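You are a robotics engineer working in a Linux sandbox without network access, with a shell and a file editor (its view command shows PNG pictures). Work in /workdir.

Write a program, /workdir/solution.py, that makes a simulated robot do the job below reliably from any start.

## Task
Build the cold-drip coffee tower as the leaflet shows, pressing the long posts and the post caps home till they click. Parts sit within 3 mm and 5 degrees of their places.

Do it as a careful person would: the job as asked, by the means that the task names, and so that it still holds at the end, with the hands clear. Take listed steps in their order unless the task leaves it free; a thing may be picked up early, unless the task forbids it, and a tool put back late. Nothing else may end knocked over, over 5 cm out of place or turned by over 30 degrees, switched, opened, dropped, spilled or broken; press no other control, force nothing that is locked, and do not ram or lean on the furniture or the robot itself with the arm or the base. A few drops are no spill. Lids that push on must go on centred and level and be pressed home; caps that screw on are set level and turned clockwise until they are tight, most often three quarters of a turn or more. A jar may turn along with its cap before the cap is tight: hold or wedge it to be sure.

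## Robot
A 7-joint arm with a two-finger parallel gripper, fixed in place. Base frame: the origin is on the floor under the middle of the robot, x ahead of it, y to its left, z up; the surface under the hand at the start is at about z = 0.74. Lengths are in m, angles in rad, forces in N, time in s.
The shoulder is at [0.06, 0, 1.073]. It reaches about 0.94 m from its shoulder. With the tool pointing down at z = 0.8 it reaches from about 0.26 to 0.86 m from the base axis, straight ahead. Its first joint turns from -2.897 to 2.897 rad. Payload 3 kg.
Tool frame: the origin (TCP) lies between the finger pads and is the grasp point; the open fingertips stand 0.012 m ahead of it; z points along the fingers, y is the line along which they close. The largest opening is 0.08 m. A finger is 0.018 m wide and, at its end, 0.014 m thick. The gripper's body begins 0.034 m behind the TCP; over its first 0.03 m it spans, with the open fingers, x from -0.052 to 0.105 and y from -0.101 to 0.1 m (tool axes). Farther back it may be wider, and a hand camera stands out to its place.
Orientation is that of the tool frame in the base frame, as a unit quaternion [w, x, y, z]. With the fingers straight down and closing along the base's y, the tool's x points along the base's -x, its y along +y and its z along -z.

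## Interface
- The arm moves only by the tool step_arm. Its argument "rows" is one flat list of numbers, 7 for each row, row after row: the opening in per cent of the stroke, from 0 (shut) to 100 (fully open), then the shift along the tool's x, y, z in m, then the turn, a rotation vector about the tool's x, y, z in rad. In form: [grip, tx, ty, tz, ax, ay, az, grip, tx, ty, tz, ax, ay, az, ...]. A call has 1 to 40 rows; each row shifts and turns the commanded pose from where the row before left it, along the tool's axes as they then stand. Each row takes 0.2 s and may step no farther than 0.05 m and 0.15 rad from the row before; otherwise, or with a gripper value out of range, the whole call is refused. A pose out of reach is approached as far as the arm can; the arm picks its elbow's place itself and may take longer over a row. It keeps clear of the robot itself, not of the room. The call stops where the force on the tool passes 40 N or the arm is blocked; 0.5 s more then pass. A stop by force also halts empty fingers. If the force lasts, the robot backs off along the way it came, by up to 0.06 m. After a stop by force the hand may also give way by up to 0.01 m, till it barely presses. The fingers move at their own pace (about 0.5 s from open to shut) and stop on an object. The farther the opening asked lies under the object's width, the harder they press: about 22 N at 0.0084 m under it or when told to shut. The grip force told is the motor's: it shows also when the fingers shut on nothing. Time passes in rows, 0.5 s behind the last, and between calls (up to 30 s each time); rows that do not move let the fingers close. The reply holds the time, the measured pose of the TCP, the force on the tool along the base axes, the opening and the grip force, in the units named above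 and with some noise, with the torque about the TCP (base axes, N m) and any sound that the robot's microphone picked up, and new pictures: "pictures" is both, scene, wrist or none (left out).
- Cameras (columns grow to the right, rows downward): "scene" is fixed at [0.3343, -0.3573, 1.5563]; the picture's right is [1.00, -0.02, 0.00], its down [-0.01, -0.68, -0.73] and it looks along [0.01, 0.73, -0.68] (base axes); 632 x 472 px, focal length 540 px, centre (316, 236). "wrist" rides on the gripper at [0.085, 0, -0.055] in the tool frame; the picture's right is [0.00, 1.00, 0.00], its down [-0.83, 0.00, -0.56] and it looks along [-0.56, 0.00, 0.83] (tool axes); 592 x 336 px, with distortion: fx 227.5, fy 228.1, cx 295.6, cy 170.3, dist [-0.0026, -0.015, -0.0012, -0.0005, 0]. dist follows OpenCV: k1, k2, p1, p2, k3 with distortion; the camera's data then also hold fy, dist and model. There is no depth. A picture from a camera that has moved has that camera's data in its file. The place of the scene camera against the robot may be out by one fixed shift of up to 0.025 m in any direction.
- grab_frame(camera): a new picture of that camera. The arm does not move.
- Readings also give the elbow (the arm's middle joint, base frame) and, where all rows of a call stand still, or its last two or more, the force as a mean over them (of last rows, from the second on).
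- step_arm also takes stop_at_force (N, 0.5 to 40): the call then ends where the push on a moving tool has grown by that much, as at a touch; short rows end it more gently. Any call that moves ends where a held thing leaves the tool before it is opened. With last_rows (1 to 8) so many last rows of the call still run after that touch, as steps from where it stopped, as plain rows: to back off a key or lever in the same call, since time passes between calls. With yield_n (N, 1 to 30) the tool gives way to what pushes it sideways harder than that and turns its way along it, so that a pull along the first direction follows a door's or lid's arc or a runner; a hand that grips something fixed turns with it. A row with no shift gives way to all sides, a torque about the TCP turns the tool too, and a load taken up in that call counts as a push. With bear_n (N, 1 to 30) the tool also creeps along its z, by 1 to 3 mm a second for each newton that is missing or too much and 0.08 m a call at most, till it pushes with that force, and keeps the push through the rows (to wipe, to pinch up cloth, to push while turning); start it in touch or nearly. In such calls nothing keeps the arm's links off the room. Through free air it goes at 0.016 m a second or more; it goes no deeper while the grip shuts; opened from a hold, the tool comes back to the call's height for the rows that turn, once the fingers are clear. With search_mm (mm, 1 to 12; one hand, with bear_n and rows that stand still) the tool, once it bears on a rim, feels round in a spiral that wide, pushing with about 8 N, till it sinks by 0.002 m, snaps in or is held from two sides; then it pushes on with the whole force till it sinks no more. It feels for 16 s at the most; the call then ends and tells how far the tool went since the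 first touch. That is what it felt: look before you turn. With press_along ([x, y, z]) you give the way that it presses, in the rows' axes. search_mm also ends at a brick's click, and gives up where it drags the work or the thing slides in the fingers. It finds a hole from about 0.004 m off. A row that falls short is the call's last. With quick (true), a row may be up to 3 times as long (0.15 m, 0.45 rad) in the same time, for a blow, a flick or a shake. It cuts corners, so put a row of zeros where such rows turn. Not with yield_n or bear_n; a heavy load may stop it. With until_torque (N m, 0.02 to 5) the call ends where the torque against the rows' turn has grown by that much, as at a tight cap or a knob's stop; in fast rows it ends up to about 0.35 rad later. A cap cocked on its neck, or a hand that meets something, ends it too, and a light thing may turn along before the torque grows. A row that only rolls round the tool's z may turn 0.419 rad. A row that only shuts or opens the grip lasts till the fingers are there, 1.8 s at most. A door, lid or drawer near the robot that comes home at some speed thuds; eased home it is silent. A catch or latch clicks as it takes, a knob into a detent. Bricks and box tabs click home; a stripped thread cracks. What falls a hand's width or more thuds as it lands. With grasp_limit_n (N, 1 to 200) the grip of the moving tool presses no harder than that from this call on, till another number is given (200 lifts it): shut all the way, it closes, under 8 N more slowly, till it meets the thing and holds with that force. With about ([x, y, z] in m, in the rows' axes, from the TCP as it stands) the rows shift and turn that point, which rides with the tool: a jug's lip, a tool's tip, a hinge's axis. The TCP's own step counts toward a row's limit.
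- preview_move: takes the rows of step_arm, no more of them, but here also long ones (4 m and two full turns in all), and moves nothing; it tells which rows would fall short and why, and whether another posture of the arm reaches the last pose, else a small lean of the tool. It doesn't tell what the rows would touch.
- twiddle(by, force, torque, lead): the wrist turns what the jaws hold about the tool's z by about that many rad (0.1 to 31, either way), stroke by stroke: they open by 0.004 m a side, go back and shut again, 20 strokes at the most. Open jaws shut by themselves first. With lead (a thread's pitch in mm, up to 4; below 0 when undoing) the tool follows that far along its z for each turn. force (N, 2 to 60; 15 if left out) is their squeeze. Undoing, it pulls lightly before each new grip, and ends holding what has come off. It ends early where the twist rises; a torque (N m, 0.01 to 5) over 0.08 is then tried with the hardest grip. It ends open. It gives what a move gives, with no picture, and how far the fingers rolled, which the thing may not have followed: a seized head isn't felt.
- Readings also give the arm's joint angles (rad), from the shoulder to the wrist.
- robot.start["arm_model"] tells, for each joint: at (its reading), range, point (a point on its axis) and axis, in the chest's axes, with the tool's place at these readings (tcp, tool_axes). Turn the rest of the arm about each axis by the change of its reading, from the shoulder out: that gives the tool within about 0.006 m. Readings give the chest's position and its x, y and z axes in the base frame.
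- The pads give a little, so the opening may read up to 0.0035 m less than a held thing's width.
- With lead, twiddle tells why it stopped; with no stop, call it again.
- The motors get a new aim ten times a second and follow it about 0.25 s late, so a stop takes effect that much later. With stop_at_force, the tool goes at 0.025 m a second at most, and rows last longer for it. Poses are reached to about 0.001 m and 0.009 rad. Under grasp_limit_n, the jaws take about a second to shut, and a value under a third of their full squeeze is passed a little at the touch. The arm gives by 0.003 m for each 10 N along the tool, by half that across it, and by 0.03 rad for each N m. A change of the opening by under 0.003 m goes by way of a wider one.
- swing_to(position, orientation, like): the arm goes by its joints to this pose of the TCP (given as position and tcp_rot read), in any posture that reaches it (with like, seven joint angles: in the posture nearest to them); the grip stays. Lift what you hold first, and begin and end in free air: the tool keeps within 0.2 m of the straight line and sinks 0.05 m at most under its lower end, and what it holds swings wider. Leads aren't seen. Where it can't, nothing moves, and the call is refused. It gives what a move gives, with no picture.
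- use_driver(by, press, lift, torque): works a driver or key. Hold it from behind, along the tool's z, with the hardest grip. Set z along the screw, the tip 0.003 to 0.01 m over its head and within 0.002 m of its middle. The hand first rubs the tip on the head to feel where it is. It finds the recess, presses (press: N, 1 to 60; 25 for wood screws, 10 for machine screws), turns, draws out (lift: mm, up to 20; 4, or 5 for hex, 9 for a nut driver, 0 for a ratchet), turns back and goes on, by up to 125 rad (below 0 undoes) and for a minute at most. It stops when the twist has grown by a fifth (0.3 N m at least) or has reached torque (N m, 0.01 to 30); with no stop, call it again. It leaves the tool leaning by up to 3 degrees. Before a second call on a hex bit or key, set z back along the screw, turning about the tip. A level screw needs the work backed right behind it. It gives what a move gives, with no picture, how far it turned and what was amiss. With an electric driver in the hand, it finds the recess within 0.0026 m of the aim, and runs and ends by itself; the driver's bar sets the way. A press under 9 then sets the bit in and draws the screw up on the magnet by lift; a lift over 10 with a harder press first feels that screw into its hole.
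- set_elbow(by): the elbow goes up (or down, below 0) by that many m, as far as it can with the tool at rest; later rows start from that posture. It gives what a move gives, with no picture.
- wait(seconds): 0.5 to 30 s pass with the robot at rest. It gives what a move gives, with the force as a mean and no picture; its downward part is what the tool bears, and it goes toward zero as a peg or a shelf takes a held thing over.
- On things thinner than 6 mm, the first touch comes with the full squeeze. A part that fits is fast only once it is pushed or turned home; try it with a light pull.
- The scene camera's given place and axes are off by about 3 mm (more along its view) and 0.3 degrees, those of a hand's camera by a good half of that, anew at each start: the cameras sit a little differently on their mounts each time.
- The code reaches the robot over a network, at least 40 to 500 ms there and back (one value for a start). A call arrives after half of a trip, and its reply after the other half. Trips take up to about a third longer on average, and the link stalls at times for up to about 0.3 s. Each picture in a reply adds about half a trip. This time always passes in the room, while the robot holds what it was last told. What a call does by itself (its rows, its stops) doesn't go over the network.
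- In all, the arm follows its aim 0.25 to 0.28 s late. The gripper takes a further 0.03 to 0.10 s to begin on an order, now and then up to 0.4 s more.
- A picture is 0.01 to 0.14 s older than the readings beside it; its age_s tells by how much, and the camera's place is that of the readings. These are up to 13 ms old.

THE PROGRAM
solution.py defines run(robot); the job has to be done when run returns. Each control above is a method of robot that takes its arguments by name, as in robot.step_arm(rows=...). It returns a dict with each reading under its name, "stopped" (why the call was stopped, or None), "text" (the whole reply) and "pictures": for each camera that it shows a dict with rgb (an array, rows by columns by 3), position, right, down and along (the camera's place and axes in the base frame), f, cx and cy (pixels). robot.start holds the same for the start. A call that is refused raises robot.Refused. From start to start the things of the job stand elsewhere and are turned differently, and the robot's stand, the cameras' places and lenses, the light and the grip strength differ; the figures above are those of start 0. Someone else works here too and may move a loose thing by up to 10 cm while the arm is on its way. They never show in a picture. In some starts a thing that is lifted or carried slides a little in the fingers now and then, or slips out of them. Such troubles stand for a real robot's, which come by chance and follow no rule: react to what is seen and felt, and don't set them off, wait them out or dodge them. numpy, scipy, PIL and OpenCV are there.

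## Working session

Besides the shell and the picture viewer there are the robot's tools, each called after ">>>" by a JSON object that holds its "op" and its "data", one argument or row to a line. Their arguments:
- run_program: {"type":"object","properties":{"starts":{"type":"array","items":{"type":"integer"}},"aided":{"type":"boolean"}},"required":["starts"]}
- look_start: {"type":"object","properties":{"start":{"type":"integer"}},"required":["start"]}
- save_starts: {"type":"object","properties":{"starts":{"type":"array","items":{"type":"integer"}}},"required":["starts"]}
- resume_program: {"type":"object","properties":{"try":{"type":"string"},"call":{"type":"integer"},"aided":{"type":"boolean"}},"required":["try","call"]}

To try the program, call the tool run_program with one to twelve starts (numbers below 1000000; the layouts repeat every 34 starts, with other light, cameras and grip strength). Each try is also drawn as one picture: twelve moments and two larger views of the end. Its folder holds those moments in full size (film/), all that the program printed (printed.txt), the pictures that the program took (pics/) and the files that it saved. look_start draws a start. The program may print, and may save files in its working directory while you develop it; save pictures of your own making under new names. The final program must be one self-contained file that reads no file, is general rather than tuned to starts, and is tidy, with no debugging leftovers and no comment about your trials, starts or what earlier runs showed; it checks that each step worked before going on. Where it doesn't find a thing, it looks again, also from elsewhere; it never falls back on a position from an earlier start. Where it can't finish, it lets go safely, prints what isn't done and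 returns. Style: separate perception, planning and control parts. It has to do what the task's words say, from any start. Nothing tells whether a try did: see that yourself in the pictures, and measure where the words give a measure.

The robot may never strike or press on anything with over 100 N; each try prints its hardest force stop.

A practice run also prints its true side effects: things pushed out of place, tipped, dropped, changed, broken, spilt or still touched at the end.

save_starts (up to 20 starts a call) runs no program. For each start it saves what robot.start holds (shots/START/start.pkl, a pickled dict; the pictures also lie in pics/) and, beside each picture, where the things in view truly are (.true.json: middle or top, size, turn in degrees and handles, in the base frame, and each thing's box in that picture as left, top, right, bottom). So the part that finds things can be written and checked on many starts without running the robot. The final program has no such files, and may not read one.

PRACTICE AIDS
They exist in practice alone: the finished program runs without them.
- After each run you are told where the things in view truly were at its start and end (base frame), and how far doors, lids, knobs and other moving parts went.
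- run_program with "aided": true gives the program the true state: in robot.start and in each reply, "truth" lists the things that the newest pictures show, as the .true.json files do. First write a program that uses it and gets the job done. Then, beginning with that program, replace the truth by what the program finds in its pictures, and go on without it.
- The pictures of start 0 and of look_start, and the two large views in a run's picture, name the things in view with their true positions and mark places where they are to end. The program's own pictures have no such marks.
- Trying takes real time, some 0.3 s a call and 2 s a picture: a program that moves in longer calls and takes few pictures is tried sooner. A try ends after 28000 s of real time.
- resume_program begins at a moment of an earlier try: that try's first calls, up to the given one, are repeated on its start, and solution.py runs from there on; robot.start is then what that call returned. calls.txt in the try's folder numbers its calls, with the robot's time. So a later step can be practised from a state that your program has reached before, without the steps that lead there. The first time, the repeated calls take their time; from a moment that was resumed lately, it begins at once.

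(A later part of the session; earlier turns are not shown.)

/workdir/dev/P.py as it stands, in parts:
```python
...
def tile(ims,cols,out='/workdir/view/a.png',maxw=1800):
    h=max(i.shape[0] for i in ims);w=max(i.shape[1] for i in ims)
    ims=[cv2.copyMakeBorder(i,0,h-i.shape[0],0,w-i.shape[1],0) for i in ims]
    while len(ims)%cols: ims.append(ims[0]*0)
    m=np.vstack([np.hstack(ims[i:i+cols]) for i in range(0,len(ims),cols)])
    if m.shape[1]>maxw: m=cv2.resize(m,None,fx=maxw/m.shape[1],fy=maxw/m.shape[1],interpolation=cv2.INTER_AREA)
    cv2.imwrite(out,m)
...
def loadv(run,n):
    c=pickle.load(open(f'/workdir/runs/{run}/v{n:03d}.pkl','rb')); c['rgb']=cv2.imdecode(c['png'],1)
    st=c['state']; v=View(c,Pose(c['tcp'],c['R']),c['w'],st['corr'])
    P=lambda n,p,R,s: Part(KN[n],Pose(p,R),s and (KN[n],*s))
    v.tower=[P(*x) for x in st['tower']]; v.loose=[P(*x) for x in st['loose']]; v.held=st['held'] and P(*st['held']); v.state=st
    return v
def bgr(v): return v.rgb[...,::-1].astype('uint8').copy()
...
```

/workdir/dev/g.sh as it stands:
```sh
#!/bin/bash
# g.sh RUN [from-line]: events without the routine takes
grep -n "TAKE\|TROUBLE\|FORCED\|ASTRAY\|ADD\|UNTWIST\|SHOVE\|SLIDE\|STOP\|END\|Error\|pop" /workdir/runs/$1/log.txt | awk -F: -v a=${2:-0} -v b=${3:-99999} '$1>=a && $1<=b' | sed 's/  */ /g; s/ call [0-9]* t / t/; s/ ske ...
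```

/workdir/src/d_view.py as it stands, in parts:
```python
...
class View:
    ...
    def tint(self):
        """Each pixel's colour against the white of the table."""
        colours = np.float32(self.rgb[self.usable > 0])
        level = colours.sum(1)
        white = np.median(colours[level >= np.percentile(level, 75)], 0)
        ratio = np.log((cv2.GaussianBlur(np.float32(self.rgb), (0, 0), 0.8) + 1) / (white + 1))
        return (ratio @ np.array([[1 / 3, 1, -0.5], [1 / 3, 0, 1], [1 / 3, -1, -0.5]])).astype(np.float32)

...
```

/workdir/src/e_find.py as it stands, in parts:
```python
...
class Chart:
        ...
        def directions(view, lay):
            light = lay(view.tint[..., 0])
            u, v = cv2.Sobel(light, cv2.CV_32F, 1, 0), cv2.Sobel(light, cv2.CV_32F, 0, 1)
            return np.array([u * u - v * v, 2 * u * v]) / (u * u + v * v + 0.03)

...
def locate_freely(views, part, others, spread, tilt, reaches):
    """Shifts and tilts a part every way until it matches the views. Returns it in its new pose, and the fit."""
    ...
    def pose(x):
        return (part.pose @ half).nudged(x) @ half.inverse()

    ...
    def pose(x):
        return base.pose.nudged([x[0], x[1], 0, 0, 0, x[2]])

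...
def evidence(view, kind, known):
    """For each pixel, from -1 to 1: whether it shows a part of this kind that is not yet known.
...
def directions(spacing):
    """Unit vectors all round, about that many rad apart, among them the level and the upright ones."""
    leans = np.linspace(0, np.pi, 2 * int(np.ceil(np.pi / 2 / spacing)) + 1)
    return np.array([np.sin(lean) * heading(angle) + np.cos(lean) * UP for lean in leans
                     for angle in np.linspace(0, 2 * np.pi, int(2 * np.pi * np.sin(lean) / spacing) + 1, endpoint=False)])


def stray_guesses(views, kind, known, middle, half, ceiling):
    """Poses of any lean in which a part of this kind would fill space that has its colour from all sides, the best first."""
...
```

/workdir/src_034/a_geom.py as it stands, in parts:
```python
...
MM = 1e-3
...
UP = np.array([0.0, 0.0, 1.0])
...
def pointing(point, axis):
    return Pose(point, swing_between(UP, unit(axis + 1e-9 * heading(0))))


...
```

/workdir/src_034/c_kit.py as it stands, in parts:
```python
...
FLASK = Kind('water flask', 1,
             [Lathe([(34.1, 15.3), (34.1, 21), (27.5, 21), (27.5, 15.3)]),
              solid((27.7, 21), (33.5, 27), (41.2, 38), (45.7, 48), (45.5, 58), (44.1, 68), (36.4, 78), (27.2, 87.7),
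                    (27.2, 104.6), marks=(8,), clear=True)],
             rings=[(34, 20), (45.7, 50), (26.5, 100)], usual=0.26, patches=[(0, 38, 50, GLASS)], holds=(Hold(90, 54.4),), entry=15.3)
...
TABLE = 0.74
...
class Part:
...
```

>>> {"op": "run_program", "data": {
  "starts": [100,101,102,103,104,105,106,107,108,109,110,111]
}}

```text
start 100: the program ran to its end; ended at 1139 s after 458 calls; force stops 0; side effects: none; picture: runs/035_start100/film.png
truly, at the start (base frame, m): tower base middle [0.521, 0.436, 0.751], turned -131.0 degrees; short post middle [0.656, 0.362, 0.822], turned -66.0 degrees; short post middle [0.679, 0.311, 0.822], turned -66.0 degrees; short post middle [0.702, 0.26, 0.822], turned -66.0 degrees; round shelf middle [0.329, 0.626, 0.746], turned -45.0 degrees; round shelf middle [0.063, 0.702, 0.746], turned -76.0 degrees; glass carafe middle [0.389, 0.268, 0.792], turned -38.0 degrees; funnel lid middle [0.273, 0.473, 0.75], turned -35.0 degrees; grounds cylinder middle [0.617, 0.182, 0.777], turned 117.0 degrees; filter disc middle [0.534, 0.609, 0.769], turned 136.0 degrees; shower lid middle [0.161, 0.455, 0.749], turned -58.0 degrees; water flask middle [0.663, 0.0, 0.792], turned -14.0 degrees; flask lid middle [0.198, 0.833, 0.75], turned -154.0 degrees; valve needle middle [0.723, 0.212, 0.807], turned -66.0 degrees; long post middle [0.714, 0.369, 0.839], turned -66.0 degrees; post cap middle [0.257, 0.386, 0.751], turned -13.0 degrees
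truly, at the end (base frame, m): tower base middle [0.521, 0.436, 0.751], turned -131.0 degrees; short post middle [0.458, 0.415, 0.989], turned -141.0 degrees; short post middle [0.533, 0.501, 0.989], turned -131.0 degrees; short post middle [0.571, 0.394, 0.989], turned 30.0 degrees; round shelf middle [0.521, 0.436, 0.918], turned -11.0 degrees; round shelf middle [0.521, 0.437, 1.035], turned -131.0 degrees; glass carafe middle [0.521, 0.437, 0.809], turned -118.0 degrees; funnel lid middle [0.52, 0.436, 0.864], turned -136.0 degrees; grounds cylinder middle [0.521, 0.435, 0.944], turned 146.0 degrees; filter disc middle [0.519, 0.435, 0.943], turned 46.0 degrees; shower lid middle [0.521, 0.435, 0.984], turned -109.0 degrees; water flask middle [0.521, 0.437, 1.078], turned 25.0 degrees; flask lid middle [0.521, 0.438, 1.132], turned 166.0 degrees; valve needle middle [0.521, 0.438, 1.098], turned -40.0 degrees; long post middle [0.458, 0.415, 0.844], turned -111.0 degrees; post cap middle [0.57, 0.394, 1.052], turned -84.0 degrees
The tower is built.

start 101: the program ran to its end; ended at 1362 s after 503 calls; force stops 0; side effects: none; picture: runs/035_start101/film.png
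truly, at the start (base frame, m): tower base middle [0.404, 0.488, 0.751], turned -121.0 degrees; short post middle [0.561, 0.394, 0.822], turned -29.0 degrees; short post middle [0.61, 0.367, 0.822], turned -29.0 degrees; short post middle [0.659, 0.34, 0.822], turned -29.0 degrees; round shelf middle [0.22, 0.625, 0.746], turned 62.0 degrees; round shelf middle [-0.014, 0.738, 0.746], turned 110.0 degrees; glass carafe middle [0.378, 0.259, 0.792], turned -135.0 degrees; funnel lid middle [0.093, 0.49, 0.75], turned 51.0 degrees; grounds cylinder middle [0.528, 0.039, 0.777], turned -137.0 degrees; filter disc middle [0.193, 0.433, 0.769], turned 129.0 degrees; shower lid middle [0.034, 0.546, 0.749], turned -56.0 degrees; water flask middle [0.622, 0.134, 0.792], turned -75.0 degrees; flask lid middle [0.164, 0.806, 0.75], turned 73.0 degrees; valve needle middle [0.705, 0.314, 0.807], turned -29.0 degrees; long post middle [0.604, 0.435, 0.839], turned -29.0 degrees; post cap middle [0.494, 0.295, 0.751], turned 173.0 degrees
truly, at the end (base frame, m): tower base middle [0.404, 0.488, 0.751], turned -121.0 degrees; short post middle [0.405, 0.555, 0.989], turned -104.0 degrees; short post middle [0.346, 0.455, 0.989], turned 30.0 degrees; short post middle [0.461, 0.454, 0.989], turned 50.0 degrees; round shelf middle [0.404, 0.489, 0.918], turned 119.0 degrees; round shelf middle [0.404, 0.488, 1.035], turned 119.0 degrees; glass carafe middle [0.404, 0.487, 0.809], turned -86.0 degrees; grounds cylinder middle [0.405, 0.488, 0.944], turned -88.0 degrees; filter disc middle [0.405, 0.488, 0.943], turned 131.0 degrees; water flask middle [0.403, 0.489, 1.078], turned -25.0 degrees; flask lid middle [0.402, 0.49, 1.132], turned 1.0 degrees; valve needle middle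 [0.402, 0.49, 1.098], turned 2.0 degrees; long post middle [0.346, 0.456, 0.844], turned 29.0 degrees; post cap middle [0.405, 0.555, 1.052], turned -175.0 degrees; long post middle [0.405, 0.554, 0.844], turned -1.0 degrees; post cap middle [0.461, 0.454, 1.052], turned -130.0 degrees
Setback: the flask lid is not where it was.
Setback: the part slipped out of the fingers.
The tower is built.

start 102: the program ran to its end; ended at 1216 s after 468 calls; force stops 0; side effects: none; picture: runs/035_start102/film.png
truly, at the start (base frame, m): tower base middle [0.413, 0.434, 0.751], turned -43.0 degrees; short post middle [0.544, 0.336, 0.822], turned -32.0 degrees; short post middle [0.591, 0.306, 0.822], turned -32.0 degrees; short post middle [0.639, 0.276, 0.822], turned -32.0 degrees; round shelf middle [0.289, 0.687, 0.746], turned -44.0 degrees; round shelf middle [-0.057, 0.729, 0.746], turned 21.0 degrees; glass carafe middle [0.512, 0.233, 0.792], turned 8.0 degrees; funnel lid middle [0.278, 0.376, 0.75], turned 48.0 degrees; grounds cylinder middle [0.467, 0.107, 0.777], turned 148.0 degrees; filter disc middle [0.129, 0.574, 0.769], turned -62.0 degrees; shower lid middle [0.042, 0.499, 0.749], turned -53.0 degrees; water flask middle [0.643, 0.104, 0.792], turned 35.0 degrees; flask lid middle [0.2, 0.827, 0.75], turned 119.0 degrees; valve needle middle [0.683, 0.247, 0.807], turned -32.0 degrees; long post middle [0.589, 0.373, 0.839], turned -32.0 degrees; post cap middle [0.222, 0.403, 0.751], turned 125.0 degrees
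truly, at the end (base frame, m): tower base middle [0.413, 0.434, 0.751], turned -43.0 degrees; short post middle [0.348, 0.448, 0.989], turned -93.0 degrees; short post middle [0.458, 0.481, 0.989], turned 41.0 degrees; short post middle [0.432, 0.37, 0.989], turned 76.0 degrees; round shelf middle [0.413, 0.433, 0.918], turned -43.0 degrees; round shelf middle [0.413, 0.433, 1.035], turned -44.0 degrees; glass carafe middle [0.413, 0.433, 0.809], turned 25.0 degrees; grounds cylinder middle [0.413, 0.432, 0.944], turned -166.0 degrees; filter disc middle [0.411, 0.432, 0.943], turned -100.0 degrees; shower lid middle [0.413, 0.432, 0.984], turned -96.0 degrees; water flask middle [0.413, 0.434, 1.078], turned 71.0 degrees; flask lid middle [0.412, 0.434, 1.132], turned 102.0 degrees; valve needle middle [0.412, 0.434, 1.098], turned 4.0 degrees; long post middle [0.348, 0.449, 0.844], turned 26.0 degrees; post cap middle [0.458, 0.482, 1.052], turned 159.0 degrees; long post middle [0.458, 0.482, 0.844], turned 27.0 degrees
Setback: the part slipped out of the fingers.
The tower is built.

start 103: the program ran to its end; ended at 1056 s after 420 calls; force stops 0; side effects: none; picture: runs/035_start103/film.png
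truly, at the start (base frame, m): tower base middle [0.37, 0.499, 0.751], turned 149.0 degrees; short post middle [0.526, 0.299, 0.822], turned -6.0 degrees; short post middle [0.581, 0.293, 0.822], turned -6.0 degrees; short post middle [0.637, 0.287, 0.822], turned -6.0 degrees; round shelf middle [0.219, 0.679, 0.746], turned -42.0 degrees; round shelf middle [-0.066, 0.718, 0.746], turned -133.0 degrees; glass carafe middle [0.311, 0.264, 0.792], turned 44.0 degrees; funnel lid middle [0.177, 0.394, 0.75], turned 175.0 degrees; grounds cylinder middle [0.436, 0.229, 0.777], turned -66.0 degrees; filter disc middle [0.164, 0.532, 0.769], turned -115.0 degrees; shower lid middle [0.061, 0.59, 0.749], turned 150.0 degrees; water flask middle [0.561, 0.073, 0.792], turned -162.0 degrees; flask lid middle [0.058, 0.795, 0.75], turned 57.0 degrees; valve needle middle [0.69, 0.282, 0.807], turned -6.0 degrees; long post middle [0.549, 0.353, 0.839], turned -6.0 degrees; post cap middle [0.382, 0.296, 0.751], turned 160.0 degrees
truly, at the end (base frame, m): tower base middle [0.37, 0.499, 0.751], turned 149.0 degrees; short post middle [0.339, 0.557, 0.989], turned 58.0 degrees; short post middle [0.335, 0.442, 0.989], turned 48.0 degrees; short post middle [0.436, 0.497, 0.989], turned 28.0 degrees; round shelf middle [0.37, 0.499, 0.918], turned -91.0 degrees; round shelf middle [0.37, 0.498, 1.035], turned 149.0 degrees; glass carafe middle [0.37, 0.499, 0.809], turned -7.0 degrees; funnel lid middle [0.37, 0.499, 0.864], turned -136.0 degrees; grounds cylinder middle [0.37, 0.498, 0.944], turned -27.0 degrees; filter disc middle [0.37, 0.497, 0.943], turned -97.0 degrees; shower lid middle [0.37, 0.498, 0.984], turned 109.0 degrees; water flask middle [0.372,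 0.498, 1.078], turned -114.0 degrees; flask lid middle [0.371, 0.497, 1.132], turned 27.0 degrees; valve needle middle [0.371, 0.497, 1.098], turned 28.0 degrees; long post middle [0.339, 0.557, 0.844], turned 28.0 degrees; post cap middle [0.339, 0.557, 1.052], turned 159.0 degrees
The tower is built.

start 104: the program ran to its end; ended at 1093 s after 422 calls; force stops 0; side effects: none; picture: runs/035_start104/film.png
truly, at the start (base frame, m): tower base middle [0.51, 0.494, 0.751], turned -33.0 degrees; short post middle [0.663, 0.431, 0.822], turned -66.0 degrees; short post middle [0.687, 0.38, 0.822], turned -66.0 degrees; short post middle [0.71, 0.329, 0.822], turned -66.0 degrees; round shelf middle [0.371, 0.663, 0.746], turned -47.0 degrees; round shelf middle [0.087, 0.74, 0.746], turned -11.0 degrees; glass carafe middle [0.511, 0.274, 0.792], turned -49.0 degrees; funnel lid middle [0.315, 0.368, 0.75], turned 154.0 degrees; grounds cylinder middle [0.625, 0.253, 0.777], turned 140.0 degrees; filter disc middle [0.303, 0.515, 0.769], turned 62.0 degrees; shower lid middle [0.177, 0.556, 0.749], turned -177.0 degrees; water flask middle [0.577, 0.143, 0.792], turned -156.0 degrees; flask lid middle [0.285, 0.801, 0.75], turned 27.0 degrees; valve needle middle [0.731, 0.28, 0.807], turned -66.0 degrees; long post middle [0.722, 0.438, 0.839], turned -66.0 degrees; post cap middle [0.475, 0.201, 0.751], turned 91.0 degrees
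truly, at the end (base frame, m): tower base middle [0.51, 0.494, 0.751], turned -33.0 degrees; short post middle [0.443, 0.497, 0.989], turned -143.0 degrees; short post middle [0.545, 0.549, 0.989], turned -104.0 degrees; short post middle [0.539, 0.435, 0.989], turned -134.0 degrees; round shelf middle [0.51, 0.494, 0.918], turned -33.0 degrees; round shelf middle [0.509, 0.494, 1.035], turned -33.0 degrees; glass carafe middle [0.509, 0.493, 0.809], turned -18.0 degrees; funnel lid middle [0.509, 0.493, 0.864], turned -159.0 degrees; grounds cylinder middle [0.509, 0.495, 0.944], turned 137.0 degrees; filter disc middle [0.509, 0.493, 0.943], turned 69.0 degrees; shower lid middle [0.509, 0.494, 0.984], turned 129.0 degrees; water flask middle [0.51, 0.494, 1.078], turned -129.0 degrees; flask lid middle [0.51, 0.495, 1.132], turned 16.0 degrees; valve needle middle [0.511, 0.495, 1.098], turned -43.0 degrees; long post middle [0.444, 0.498, 0.844], turned -104.0 degrees; post cap middle [0.443, 0.497, 1.052], turned 108.0 degrees
Setback: the part slipped out of the fingers.
The tower is built.

start 105: the program ran to its end; ended at 1019 s after 446 calls; force stops 0; side effects: none; picture: runs/035_start105/film.png
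truly, at the start (base frame, m): tower base middle [0.545, 0.415, 0.751], turned -72.0 degrees; short post middle [0.666, 0.289, 0.822], turned -58.0 degrees; short post middle [0.696, 0.242, 0.822], turned -58.0 degrees; short post middle [0.726, 0.195, 0.822], turned -58.0 degrees; round shelf middle [0.359, 0.564, 0.746], turned -52.0 degrees; round shelf middle [0.047, 0.62, 0.746], turned 59.0 degrees; glass carafe middle [0.408, 0.181, 0.792], turned -82.0 degrees; funnel lid middle [0.298, 0.415, 0.75], turned 43.0 degrees; grounds cylinder middle [0.538, 0.04, 0.777], turned 117.0 degrees; filter disc middle [0.242, 0.347, 0.769], turned 136.0 degrees; shower lid middle [0.15, 0.481, 0.749], turned -51.0 degrees; water flask middle [0.685, -0.059, 0.792], turned -99.0 degrees; flask lid middle [0.256, 0.758, 0.75], turned 61.0 degrees; valve needle middle [0.754, 0.149, 0.807], turned -58.0 degrees; long post middle [0.723, 0.304, 0.839], turned -58.0 degrees; post cap middle [0.367, 0.389, 0.751], turned 119.0 degrees
truly, at the end (base frame, m): tower base middle [0.545, 0.415, 0.751], turned -72.0 degrees; short post middle [0.496, 0.459, 0.989], turned -113.0 degrees; short post middle [0.608, 0.435, 0.989], turned 18.0 degrees; short post middle [0.531, 0.35, 0.989], turned 48.0 degrees; round shelf middle [0.545, 0.415, 0.918], turned -73.0 degrees; round shelf middle [0.545, 0.415, 1.035], turned 48.0 degrees; glass carafe middle [0.545, 0.415, 0.809], turned 26.0 degrees; funnel lid middle [0.544, 0.415, 0.864], turned -40.0 degrees; grounds cylinder middle [0.545, 0.415, 0.944], turned 164.0 degrees; filter disc middle [0.545, 0.414, 0.943], turned 114.0 degrees; shower lid middle [0.545, 0.416, 0.984], turned -93.0 degrees; water flask middle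 [0.546, 0.415, 1.078], turned -51.0 degrees; flask lid middle [0.545, 0.414, 1.132], turned 48.0 degrees; valve needle middle [0.544, 0.414, 1.098], turned -32.0 degrees; long post middle [0.496, 0.46, 0.844], turned -112.0 degrees; post cap middle [0.608, 0.435, 1.052], turned 157.0 degrees
Setback: the post cap is not where it was.
The tower is built.

start 106: the program ran to its end; ended at 1237 s after 472 calls; force stops 0; side effects: none; picture: runs/035_start106/film.png
truly, at the start (base frame, m): tower base middle [0.425, 0.315, 0.751], turned -131.0 degrees; short post middle [0.588, 0.297, 0.822], turned -46.0 degrees; short post middle [0.627, 0.257, 0.822], turned -46.0 degrees; short post middle [0.666, 0.216, 0.822], turned -46.0 degrees; round shelf middle [0.26, 0.463, 0.746], turned -59.0 degrees; round shelf middle [-0.013, 0.564, 0.746], turned 147.0 degrees; glass carafe middle [0.444, 0.01, 0.792], turned 175.0 degrees; funnel lid middle [0.184, 0.302, 0.75], turned 101.0 degrees; grounds cylinder middle [0.535, 0.194, 0.777], turned -124.0 degrees; filter disc middle [0.258, 0.233, 0.769], turned 108.0 degrees; shower lid middle [0.118, 0.372, 0.749], turned -61.0 degrees; water flask middle [0.707, -0.091, 0.792], turned -7.0 degrees; flask lid middle [0.203, 0.659, 0.75], turned -51.0 degrees; valve needle middle [0.703, 0.178, 0.807], turned -46.0 degrees; long post middle [0.641, 0.323, 0.839], turned -46.0 degrees; post cap middle [0.34, 0.194, 0.751], turned 134.0 degrees
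truly, at the end (base frame, m): tower base middle [0.425, 0.315, 0.751], turned -131.0 degrees; short post middle [0.362, 0.293, 0.989], turned -152.0 degrees; short post middle [0.437, 0.379, 0.989], turned 26.0 degrees; round shelf middle [0.424, 0.314, 0.918], turned -131.0 degrees; round shelf middle [0.425, 0.314, 1.035], turned 109.0 degrees; glass carafe middle [0.424, 0.315, 0.809], turned 134.0 degrees; funnel lid middle [0.425, 0.315, 0.864], turned -160.0 degrees; grounds cylinder middle [0.424, 0.314, 0.944], turned -175.0 degrees; filter disc middle [0.422, 0.313, 0.943], turned 92.0 degrees; shower lid middle [0.424, 0.314, 0.984], turned -106.0 degrees; water flask middle [0.426, 0.314, 1.078], turned 41.0 degrees; flask lid middle [0.425, 0.314, 1.132], turned -72.0 degrees; valve needle middle [0.424, 0.314, 1.098], turned -21.0 degrees; long post middle [0.362, 0.293, 0.844], turned 18.0 degrees; post cap middle [0.437, 0.379, 1.052], turned 83.0 degrees; long post middle [0.438, 0.379, 0.844], turned -11.0 degrees
Setback: the part slipped out of the fingers.
Setback: the part slipped out of the fingers.
The tower is built.

start 107: the program ran to its end; ended at 1053 s after 465 calls; force stops 0; side effects: none; picture: runs/035_start107/film.png
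truly, at the start (base frame, m): tower base middle [0.557, 0.428, 0.751], turned -39.0 degrees; short post middle [0.705, 0.292, 0.822], turned -35.0 degrees; short post middle [0.751, 0.26, 0.822], turned -35.0 degrees; short post middle [0.797, 0.227, 0.822], turned -35.0 degrees; round shelf middle [0.419, 0.612, 0.746], turned 34.0 degrees; round shelf middle [0.154, 0.688, 0.746], turned 85.0 degrees; glass carafe middle [0.785, 0.46, 0.792], turned 123.0 degrees; funnel lid middle [0.349, 0.408, 0.75], turned -39.0 degrees; grounds cylinder middle [0.59, 0.195, 0.777], turned -42.0 degrees; filter disc middle [0.288, 0.551, 0.769], turned -43.0 degrees; shower lid middle [0.235, 0.479, 0.749], turned -22.0 degrees; water flask middle [0.673, 0.072, 0.792], turned -27.0 degrees; flask lid middle [0.349, 0.762, 0.75], turned 58.0 degrees; valve needle middle [0.84, 0.197, 0.807], turned -35.0 degrees; long post middle [0.752, 0.327, 0.839], turned -35.0 degrees; post cap middle [0.527, 0.165, 0.751], turned -48.0 degrees
truly, at the end (base frame, m): tower base middle [0.557, 0.428, 0.751], turned -39.0 degrees; short post middle [0.492, 0.438, 0.989], turned 11.0 degrees; short post middle [0.599, 0.479, 0.989], turned 30.0 degrees; short post middle [0.581, 0.366, 0.989], turned 21.0 degrees; round shelf middle [0.558, 0.428, 0.918], turned 81.0 degrees; round shelf middle [0.557, 0.428, 1.035], turned 80.0 degrees; glass carafe middle [0.557, 0.427, 0.809], turned 175.0 degrees; grounds cylinder middle [0.557, 0.427, 0.944], turned -11.0 degrees; filter disc middle [0.556, 0.426, 0.943], turned -71.0 degrees; shower lid middle [0.557, 0.428, 0.984], turned -41.0 degrees; water flask middle [0.558, 0.428, 1.078], turned 4.0 degrees; flask lid middle [0.557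, 0.427, 1.132], turned 28.0 degrees; valve needle middle [0.556, 0.427, 1.098], turned -10.0 degrees; long post middle [0.492, 0.439, 0.844], turned 11.0 degrees; post cap middle [0.491, 0.438, 1.052], turned 13.0 degrees; long post middle [0.599, 0.479, 0.844], turned 41.0 degrees
The tower is built.

start 108: the program ran to its end; ended at 1292 s after 497 calls; force stops 0; side effects: none; picture: runs/035_start108/film.png
truly, at the start (base frame, m): tower base middle [0.424, 0.388, 0.751], turned 134.0 degrees; short post middle [0.649, 0.327, 0.822], turned -46.0 degrees; short post middle [0.688, 0.286, 0.822], turned -46.0 degrees; short post middle [0.727, 0.246, 0.822], turned -46.0 degrees; round shelf middle [0.294, 0.547, 0.746], turned -43.0 degrees; round shelf middle [0.045, 0.642, 0.746], turned -3.0 degrees; glass carafe middle [0.487, 0.194, 0.792], turned 63.0 degrees; funnel lid middle [0.241, 0.334, 0.75], turned -134.0 degrees; grounds cylinder middle [0.525, 0.01, 0.777], turned -64.0 degrees; filter disc middle [0.198, 0.716, 0.769], turned -133.0 degrees; shower lid middle [0.14, 0.41, 0.749], turned -56.0 degrees; water flask middle [0.691, 0.094, 0.792], turned -150.0 degrees; flask lid middle [0.248, 0.777, 0.75], turned -83.0 degrees; valve needle middle [0.764, 0.208, 0.807], turned -46.0 degrees; long post middle [0.702, 0.353, 0.839], turned -46.0 degrees; post cap middle [0.186, 0.47, 0.751], turned 68.0 degrees
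truly, at the end (base frame, m): tower base middle [0.424, 0.388, 0.751], turned 134.0 degrees; short post middle [0.376, 0.342, 0.989], turned 24.0 degrees; short post middle [0.407, 0.452, 0.989], turned 24.0 degrees; short post middle [0.487, 0.37, 0.989], turned 64.0 degrees; round shelf middle [0.424, 0.388, 0.918], turned -106.0 degrees; round shelf middle [0.423, 0.388, 1.035], turned -106.0 degrees; glass carafe middle [0.422, 0.388, 0.809], turned 17.0 degrees; funnel lid middle [0.423, 0.388, 0.864], turned 40.0 degrees; grounds cylinder middle [0.424, 0.388, 0.944], turned -21.0 degrees; filter disc middle [0.422, 0.387, 0.943], turned -159.0 degrees; shower lid middle [0.424, 0.388, 0.984], turned -93.0 degrees; water flask middle [0.668, 0.064, 0.786], turned -162.0 degrees; flask lid middle [0.248, 0.777, 0.75], turned -83.0 degrees; valve needle middle [0.764, 0.208, 0.807], turned -46.0 degrees; long post middle [0.376, 0.342, 0.844], turned 14.0 degrees; post cap middle [0.376, 0.341, 1.052], turned 32.0 degrees
Setback: the part slipped out of the fingers.
Stopped: the water flask is nowhere to be seen.
Not done: these parts are not in the tower: water flask, flask lid, valve needle.

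start 109: the program ran to its end; ended at 1238 s after 516 calls; force stops 0; side effects: none; picture: runs/035_start109/film.png
truly, at the start (base frame, m): tower base middle [0.589, 0.076, 0.751], turned -15.0 degrees; short post middle [0.745, -0.034, 0.822], turned -95.0 degrees; short post middle [0.741, -0.09, 0.822], turned -95.0 degrees; short post middle [0.736, -0.145, 0.822], turned -95.0 degrees; round shelf middle [0.662, 0.316, 0.746], turned -97.0 degrees; round shelf middle [0.579, 0.538, 0.746], turned 102.0 degrees; glass carafe middle [0.465, -0.171, 0.792], turned 93.0 degrees; funnel lid middle [0.435, 0.219, 0.75], turned -83.0 degrees; grounds cylinder middle [0.643, -0.219, 0.777], turned 161.0 degrees; filter disc middle [0.523, 0.346, 0.769], turned -171.0 degrees; shower lid middle [0.441, 0.377, 0.749], turned 53.0 degrees; water flask middle [0.522, -0.315, 0.792], turned -105.0 degrees; flask lid middle [0.743, 0.546, 0.75], turned -146.0 degrees; valve needle middle [0.731, -0.198, 0.807], turned -95.0 degrees; long post middle [0.8, -0.056, 0.839], turned -95.0 degrees; post cap middle [0.482, -0.062, 0.751], turned 108.0 degrees
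truly, at the end (base frame, m): tower base middle [0.589, 0.076, 0.751], turned -15.0 degrees; short post middle [0.525, 0.058, 0.989], turned -14.0 degrees; short post middle [0.606, 0.139, 0.989], turned -145.0 degrees; short post middle [0.636, 0.029, 0.989], turned -54.0 degrees; round shelf middle [0.589, 0.075, 0.918], turned 105.0 degrees; round shelf middle [0.589, 0.075, 1.035], turned 105.0 degrees; glass carafe middle [0.589, 0.075, 0.809], turned 68.0 degrees; grounds cylinder middle [0.588, 0.075, 0.944], turned 137.0 degrees; filter disc middle [0.588, 0.074, 0.943], turned 145.0 degrees; water flask middle [0.588, 0.075, 1.078], turned -69.0 degrees; flask lid middle [0.589, 0.076, 1.132], turned 10.0 degrees; valve needle middle [0.59, 0.076, 1.098], turned -73.0 degrees; long post middle [0.525, 0.059, 0.844], turned -155.0 degrees; post cap middle [0.606, 0.139, 1.052], turned 114.0 degrees; long post middle [0.606, 0.14, 0.844], turned -155.0 degrees; post cap middle [0.636, 0.029, 1.052], turned 109.0 degrees
The tower is built.

start 110: the program ran to its end; ended at 1110 s after 469 calls; force stops 0; side effects: none; picture: runs/035_start110/film.png
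truly, at the start (base frame, m): tower base middle [0.522, 0.465, 0.751], turned 143.0 degrees; short post middle [0.672, 0.331, 0.822], turned -76.0 degrees; short post middle [0.685, 0.277, 0.822], turned -76.0 degrees; short post middle [0.698, 0.222, 0.822], turned -76.0 degrees; round shelf middle [0.384, 0.655, 0.746], turned 135.0 degrees; round shelf middle [0.109, 0.756, 0.746], turned 30.0 degrees; glass carafe middle [0.555, 0.155, 0.792], turned 60.0 degrees; funnel lid middle [0.32, 0.441, 0.75], turned 48.0 degrees; grounds cylinder middle [0.655, 0.051, 0.777], turned 28.0 degrees; filter disc middle [0.368, 0.337, 0.769], turned -177.0 degrees; shower lid middle [0.203, 0.577, 0.749], turned -32.0 degrees; water flask middle [0.831, 0.025, 0.792], turned 16.0 degrees; flask lid middle [0.3, 0.801, 0.75], turned -7.0 degrees; valve needle middle [0.711, 0.171, 0.807], turned -76.0 degrees; long post middle [0.73, 0.327, 0.839], turned -76.0 degrees; post cap middle [0.592, 0.359, 0.751], turned 35.0 degrees
truly, at the end (base frame, m): tower base middle [0.522, 0.465, 0.751], turned 143.0 degrees; short post middle [0.497, 0.525, 0.989], turned -117.0 degrees; short post middle [0.482, 0.412, 0.989], turned -117.0 degrees; short post middle [0.588, 0.457, 0.989], turned -156.0 degrees; round shelf middle [0.523, 0.465, 0.918], turned 143.0 degrees; round shelf middle [0.523, 0.465, 1.035], turned 23.0 degrees; glass carafe middle [0.522, 0.464, 0.809], turned 153.0 degrees; funnel lid middle [0.522, 0.464, 0.864], turned 51.0 degrees; grounds cylinder middle [0.523, 0.464, 0.944], turned 31.0 degrees; filter disc middle [0.522, 0.463, 0.943], turned 177.0 degrees; shower lid middle [0.523, 0.463, 0.984], turned -49.0 degrees; water flask middle [0.522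, 0.464, 1.078], turned 59.0 degrees; flask lid middle [0.522, 0.464, 1.132], turned -24.0 degrees; valve needle middle [0.522, 0.464, 1.098], turned -47.0 degrees; long post middle [0.496, 0.525, 0.844], turned -107.0 degrees; post cap middle [0.588, 0.457, 1.052], turned -171.0 degrees
Setback: the round shelf is not where it was.
The tower is built.

start 111: the program ran to its end; ended at 1930 s after 814 calls; force stops 0; side effects: none; picture: runs/035_start111/film.png
truly, at the start (base frame, m): tower base middle [0.434, 0.506, 0.751], turned 137.0 degrees; short post middle [0.466, 0.332, 0.822], turned -42.0 degrees; short post middle [0.507, 0.294, 0.822], turned -42.0 degrees; short post middle [0.549, 0.257, 0.822], turned -42.0 degrees; round shelf middle [0.237, 0.643, 0.746], turned -36.0 degrees; round shelf middle [0.039, 0.645, 0.746], turned -25.0 degrees; glass carafe middle [0.437, 0.17, 0.792], turned 100.0 degrees; funnel lid middle [0.254, 0.38, 0.75], turned -55.0 degrees; grounds cylinder middle [0.623, 0.441, 0.777], turned 79.0 degrees; filter disc middle [0.217, 0.461, 0.769], turned -74.0 degrees; shower lid middle [0.149, 0.407, 0.749], turned -69.0 degrees; water flask middle [0.549, 0.031, 0.792], turned 128.0 degrees; flask lid middle [0.179, 0.819, 0.75], turned 47.0 degrees; valve needle middle [0.588, 0.221, 0.807], turned -42.0 degrees; long post middle [0.517, 0.361, 0.839], turned -42.0 degrees; post cap middle [0.317, 0.354, 0.751], turned 129.0 degrees
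truly, at the end (base frame, m): tower base middle [0.434, 0.507, 0.751], turned 137.0 degrees; short post middle [0.415, 0.57, 0.989], turned -104.0 degrees; short post middle [0.389, 0.458, 0.989], turned 36.0 degrees; short post middle [0.499, 0.492, 0.989], turned 68.0 degrees; round shelf middle [0.435, 0.506, 0.918], turned -103.0 degrees; round shelf middle [0.434, 0.506, 1.035], turned -103.0 degrees; glass carafe middle [0.435, 0.506, 0.809], turned -173.0 degrees; grounds cylinder middle [0.435, 0.506, 0.944], turned 136.0 degrees; filter disc middle [0.433, 0.506, 0.943], turned -76.0 degrees; water flask middle [0.434, 0.506, 1.078], turned -174.0 degrees; flask lid middle [0.433, 0.508, 1.132], turned 27.0 degrees; valve needle middle [0.433, 0.508, 1.098], turned -1.0 degrees; long post middle [0.499, 0.491, 0.844], turned -7.0 degrees; post cap middle [0.389, 0.458, 1.052], turned 157.0 degrees; long post middle [0.415, 0.57, 0.844], turned 56.0 degrees; post cap middle [0.415, 0.57, 1.052], turned -7.0 degrees
Setback: the part slipped out of the fingers.
Setback: the part slipped out of the fingers.
Setback: the long post does not go in.
Setback: the long post is not where it was.
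Setback: the part slipped out of the fingers.
The tower is built.
```

```bash
cd /workdir; n=$(grep -n "TAKE water flask" runs/035_start108/log.txt | head -1 | cut -d: -f1); sed -n "$n,\$p" runs/035_start108/log.txt | cut -c1-260 | grep -v "loose \["; cat dev/t.py
```

```text
TAKE water flask call 376 t 900 at [692.4  93.9   0. ] lean 0 pitch 0->0 turn 2->-3 hold 90 skew 0 cost 0.2 goal [424.  387.6 287.2] lean 0
    v84 locate water flask [0.2 0.6 0. ] sup 0.82 n 375
    settle 0.8/5
    v85 inhand firm [-0.5 -0.   0.3 -1.5 -1.9 -0. ] foot [ 0.4 -0.1 -0.3] sup 0.89 n 380 w 52.9
    feel 0 mm 8.0 N free F [-0.1 -0.  -1.6] w 52.9 foot [691.2  93.8  29.6]
      STOP call 385 ['position: [0.5958, 0.1985, 1.0521]', 'contact_force: [-0.4, 0.4, 1.5]', 'grip_width: 0.0', 'gripper_force: 24.8', 'joint angles: [0.508, 0.082, -0.157, 2.023, 0.012, 1.021, -0.007]', "joints allow a turn about the tool's z of: [2.094, -3.
  TROUBLE ('the part slipped out of the fingers',) call 385
    feel 0 mm 12.0 N free F [-0.4  0.4  1.5] w 0.0 tip [596.  198.6 300.1]
  CHECK views [86, 87, 88] at [595.8 198.5 312.1] missing ['water flask']
  take_in 3 views; missing ['water flask']
  ASTRAY water flask views [86, 87, 88] -> None
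  take_in 12 views; missing ['water flask']
  take_in 24 views; missing ['water flask']
  ASTRAY water flask views [89, 90, 91, 92, 93, 94, 95, 96, 97, 98, 99, 100, 101, 102, 103, 104, 105, 106, 107, 108, 109, 110, 111, 112] -> None
    elbow low 26 [ 0.7 -0.9 -0.5  2.8 -0.5  1.  -2.8]
  take_in 12 views; missing ['water flask']
  take_in 24 views; missing ['water flask']
  ASTRAY water flask views [113, 114, 115, 116, 117, 118, 119, 120, 121, 122, 123, 124, 125, 126, 127, 128, 129, 130, 131, 132, 133, 134, 135, 136] -> None
    feel 0 mm 12.0 N free F [-0.2  0.   0.3] w 4.0 tip [ 54.7 614.7 305.7]
END cpu 164 s, t 1292, calls 498, tower 17, clicks 6
exec(open('/workdir/dev/P.py').read())
ims=[]
for a in sys.argv[1:]:
    run,ns=a.split(':')
    ims+=[bgr(loadv(run,int(n))) for n in ns.split(',')]
tile(ims,3)
```

```bash
cd /workdir; dev/g.sh 035_start111 | head -60
```

```text
3:TAKE long post t98 at [517.6 362.1 5. ] turn -50->-1 hold 165 cost 1.5 goal [416.3 570.5 12.5]
9: STOP call 49 ['position: [0.4355, 0.5071, 0.9593]', 'contact_force: [0.8, -0.6, -0.3]', 'grip_width: 0.0', 'gripper_force: 17.4', 'joint angles: [0.963, 0.363, -0.031,
10: !! part slipped out of the fingers @ 49
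15: ASTRAY long post v22 [454.1 518.1 53.1] lean 105 to -46
16: ASTRAY long post v25 [454.3 517.8 52.7] lean 105 to -46
17: ADD long post [454.3 517.8 52.7] lean 105 to -46
18:TAKE long post t201 at [454.3 517.8 52.7] lean 105 pitch 9->-6 turn 87->-80 hold 65 cost 5.3 goal [221.5 529. 10. ] lean 90
21: v29 SLIDE [0.4 0. 2.8]
29: ADD long post [222.3 528.9 10. ] lean 90 to 180
32: ASTRAY long post v31 [213.9 528.9 10.6] lean 90 to -180
33: ASTRAY long post v34 [213.8 528.7 11.1] lean 90 to -180
34: ADD long post [213.8 528.7 11.1] lean 90 to -180
36:TAKE long post t308 at [213.8 528.7 11.1] lean 90 pitch -34->56 turn 87->-41 hold 165 cost 16.7 goal [499.8 492.4 12.5]
53: UNTWIST [ 0.8 -0.3 0. 1.9 0. 1.5 -0. ]
57:TAKE long post t409 at [562.2 321.9 5. ] turn -45->29 hold 165 cost 1.5 goal [416.4 570.6 12.5]
85: HEARD pop net 1 call 159 F [-0.2 -0.3 -0.5] z 230.9
86:TAKE long post t474 at [606.7 281.7 5. ] turn 1->3 hold 165 cost 1.2 goal [390.3 459.7 12.5]
96: v51 SLIDE [ 0. 0. 26.5]
100: STOP call 178 ['position: [0.3917, 0.4608, 0.9768]', 'contact_force: [0.2, -0.3, 0.3]', 'grip_width: 0.0001', 'gripper_force: 17.4', 'joint angles: [0.764, 0.187, 0.
101: !! part slipped out of the fingers @ 178
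106: ASTRAY long post v52 [369.8 514.2 38.8] lean 100 to -121
107: ASTRAY long post v55 [369.6 514. 38.2] lean 100 to -121
108: ADD long post [369.6 514. 38.2] lean 100 to -121
109:TAKE long post t567 at [369.6 514. 38.2] lean 100 pitch 4->-6 turn 1->-78 hold 40 cost 9.7 goal [221.5 529. 10. ] lean 90
120: ADD long post [221.2 528.2 10. ] lean 90 to 180
123: ASTRAY long post v61 [221.1 527. 10.2] lean 90 to 180
124: ASTRAY long post v64 [221. 527. 11.] lean 90 to 180
125: ADD long post [221. 527. 11.] lean 90 to 180
127:TAKE long post t675 at [221. 527. 11.] lean 90 pitch -34->56 turn 88->-47 hold 165 cost 16.7 goal [390.5 459. 12.5]
227: !! long post does not go in @ 384
233: ADD long post [220.9 526.3 11. ] lean 90 to 180
238:TAKE long post t964 at [220.9 526.3 11. ] lean 90 pitch 26->-64 turn -92->123 hold 165 cost 19.9 goal [390.6 458.9 12.5]
240: !! long post is not where it was @ 405
244: ASTRAY long post v97 [156.8 526.9 10.9] lean 90 to 180
245: ASTRAY long post v100 [156.7 526.9 10.8] lean 90 to 180
246: ADD long post [156.7 526.9 10.8] lean 90 to 180
248:TAKE long post t1052 at [156.7 526.9 10.8] lean 90 pitch -34->56 turn 81->43 hold 165 cost 17.0 goal [390.6 458.9 12.5]
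275:TAKE glass carafe t1143 at [437.6 170.4 0. ] turn -4->53 hold 91 cost 21.8 goal [435.1 506. 18.7]
290:TAKE funnel lid t1185 at [252. 384. 0.] turn 47->-66 hold 9 cost 17.7 goal [436. 505.9 115.7]
296: STOP call 482 ['position: [0.268, 0.3958, 0.9109]', 'contact_force: [1.2, 0.4, -1.7]', 'grip_width: 0.0', 'gripper_force: 17.7', 'joint angles: [1.25, -0.023, -0.161
297: !! part slipped out of the fingers @ 482
301: ASTRAY funnel lid v116 [239.2 380.9 0. ] lean 0 to 0
302:TAKE funnel lid t1250 at [239.3 381.1 0. ] turn 75->-66 hold 9 cost 17.7 goal [436. 505.9 115.7]
316:TAKE round shelf t1292 at [238. 643.7 0. ] turn 24->-22 hold -56 cost 0.6 goal [435.5 507.2 174. ]
330:TAKE grounds cylinder t1334 at [624.8 441.5 0. ] turn -18->24 hold 58 cost 0.6 goal [435.9 507.4 168. ]
344:TAKE filter disc t1366 at [219.1 461.6 0. ] turn -11->4 hold 51 cost 3.1 goal [435.9 507.4 192. ]
359:TAKE shower lid t1407 at [149.6 407.5 0. ] turn 2->-6 hold 8 cost 2.2 goal [436. 507. 236.]
374:TAKE short post t1449 at [466.9 332.7 18. ] turn 79->-1 hold 108 cost 1.1 goal [417.3 571.1 185.7]
385: HEARD pop net 2 call 608 F [ 0. 0.1 -0.1] z 306.1
389:TAKE short post t1488 at [508.3 295.1 18. ] turn -55->4 hold 108 cost 1.1 goal [391.9 458.3 185.7]
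403:TAKE short post t1525 at [549.8 257.6 18. ] turn -60->28 hold 108 cost 1.1 goal [499.8 491.5 185.7]
417:TAKE round shelf t1561 at [ 40. 645.6 0. ] turn 8->-31 hold -56 cost 0.4 goal [435.5 506.7 291.3]
423: v153 SLIDE [-0. 0. 3.6]
432:TAKE post cap t1612 at [313.3 454. 0. ] lean 0 pitch 20->20 turn -71->-10 hold 3 cost 14.6 goal [499.8 493. 301.5]
448:TAKE post cap t1654 at [359.9 392.5 0. ] lean 0 pitch 10->10 turn -33->20 hold 3 cost 16.2 goal [415.3 570.2 301.5]
463:TAKE post cap t1696 at [318.6 354.9 0. ] turn -4->24 hold 3 cost 6.6 goal [390.4 458.8 301.5]
485:TAKE water flask t1759 at [549.9 32. 0. ] turn -4->4 hold 90 cost 0.2 goal [435. 507.3 287.2]
500:TAKE flask lid t1802 at [180.4 819.5 0. ] lean 0 pitch 20->20 turn -2->5 hold 9 cost 5.3 goal [435.3 507.4 383.8]
514:TAKE valve needle t1849 at [589.2 222. 4. ] turn -5->4 hold 111 cost 4.3 goal [434.8 508.1 296.5]
540:END cpu 285 s, t 1930, calls 815, tower 20, clicks 6
```

```bash
cd /workdir; python dev/t.py 035_start108:86,87,88,94,98,110
```

```text
(no output)
```

View /workdir/view/a.png

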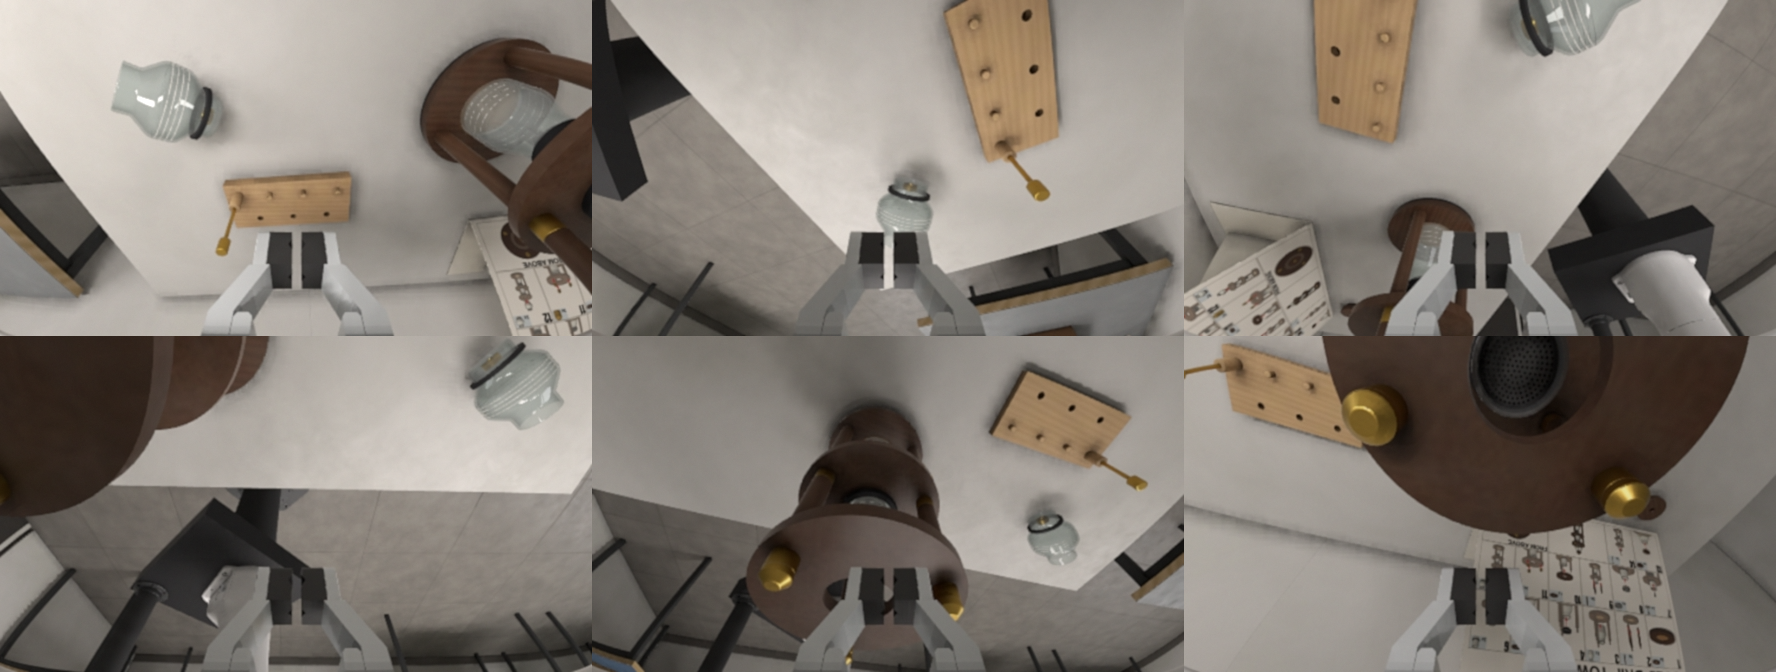

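```bash
cd /workdir; cat > dev/fl.py <<'E'
exec(open('/workdir/dev/P.py').read())
run='035_start108'; V=[loadv(run,n) for n in (86,87,88)]; v=V[-1]; known=v.tower+v.loose
E=[evidence(x,FLASK,known) for x in V]
tile([bgr(x) for x in V]+[cv2.cvtColor(np.uint8((e+1)*127),cv2.COLOR_GRAY2BGR) for e in E],3)
print(V[0].tint[90:125:8,130:200:10].reshape(-1,3).round(2).T)
G=stray_guesses(V,FLASK,known,np.array([.5958,.1985,1]),.25,1.17)
for g in G[:90:6]: print((g(UP*.052)-[0,0,TABLE])*1e3,g.axis)
W=V+[loadv(run,n) for n in (94,98)]
best=[]
for ax in directions(.4):
    q,f=locate_freely(W,Part(FLASK,pointing(np.array([.668,.064,.786])-.052*ax,ax)),known,8*MM,.15,(10,6,3,2,1.5)); best.append((f.support,q.middle*1e3,q.pose.axis))
for b in sorted(best,key=lambda b:-b[0])[:4]: print(b)
E
OMP_NUM_THREADS=1 python dev/fl.py
```

```text
[[-0.12 -0.11 -0.13 -0.15 -0.14 -0.19 -0.33 -0.13  0.2  -0.09  0.19 -0.26 -0.07 -0.32 -0.16 -0.16  0.04 -0.18 -0.15 -0.19  0.12 -0.23 -0.21 -0.15 -0.18 -0.15 -0.16
  -0.42 -0.01 -0.29 -0.18 -0.09 -0.21 -0.15 -0.7 ]
 [-0.05 -0.04 -0.05 -0.05 -0.03 -0.03 -0.05 -0.05 -0.07 -0.04 -0.06 -0.04 -0.03 -0.05 -0.04 -0.04 -0.05 -0.05 -0.03 -0.04 -0.05 -0.02 -0.05 -0.05 -0.04 -0.03 -0.04
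  -0.05  0.01 -0.04 -0.04 -0.03 -0.03 -0.03 -0.05]
 [ 0.03  0.03  0.03  0.02  0.02  0.02  0.03  0.03 -0.    0.02 -0.    0.03  0.02  0.03  0.03  0.03  0.01  0.03  0.02  0.02  0.01  0.02  0.03  0.03  0.03  0.02  0.02
   0.03  0.    0.02  0.02  0.02  0.02  0.02  0.03]]
[665.83  52.32  45.77] [-0.11  0.61  0.78]
[661.71  56.66  54.23] [ 0.31 -0.54 -0.78]
[669.54  52.57  46.13] [ 0.87 -0.22 -0.43]
[665.87  52.39  45.73] [-0.22  0.38  0.9 ]
[673.51  48.57  42.  ] [ 0.97 -0.22 -0.  ]
[669.5  56.5  42. ] [1. 0. 0.]
[669.7   52.71  50.19] [ 0.32 -0.71 -0.62]
[693.66  52.73  46.13] [ 0.48 -0.76 -0.43]
[665.73  60.5   69.71] [0.22 0.   0.97]
[697.83  52.32  45.77] [-0.11  0.61  0.78]
[669.91  68.43  69.73] [-0.38  0.22  0.9 ]
[697.8  56.5  33.7] [0. 0. 1.]
[657.87  60.39  73.73] [-0.22  0.38  0.9 ]
[669.6   64.63  78.19] [ 0.66 -0.42 -0.62]
[665.94  64.38  77.77] [-0.48  0.4   0.78]
(np.float64(0.8682170542635659), array([669.73,  63.  , 786.51]), array([ 0.09, -0.9 ,  0.42]))
(np.float64(0.865979381443299), array([669.72,  63.01, 786.51]), array([ 0.09, -0.9 ,  0.42]))
(np.float64(0.5435393258426966), array([671.43,  60.46, 783.4 ]), array([ 0.02, -0.83,  0.56]))
(np.float64(0.45121951219512196), array([670.12,  62.57, 788.6 ]), array([-0.01,  0.35, -0.94]))
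```

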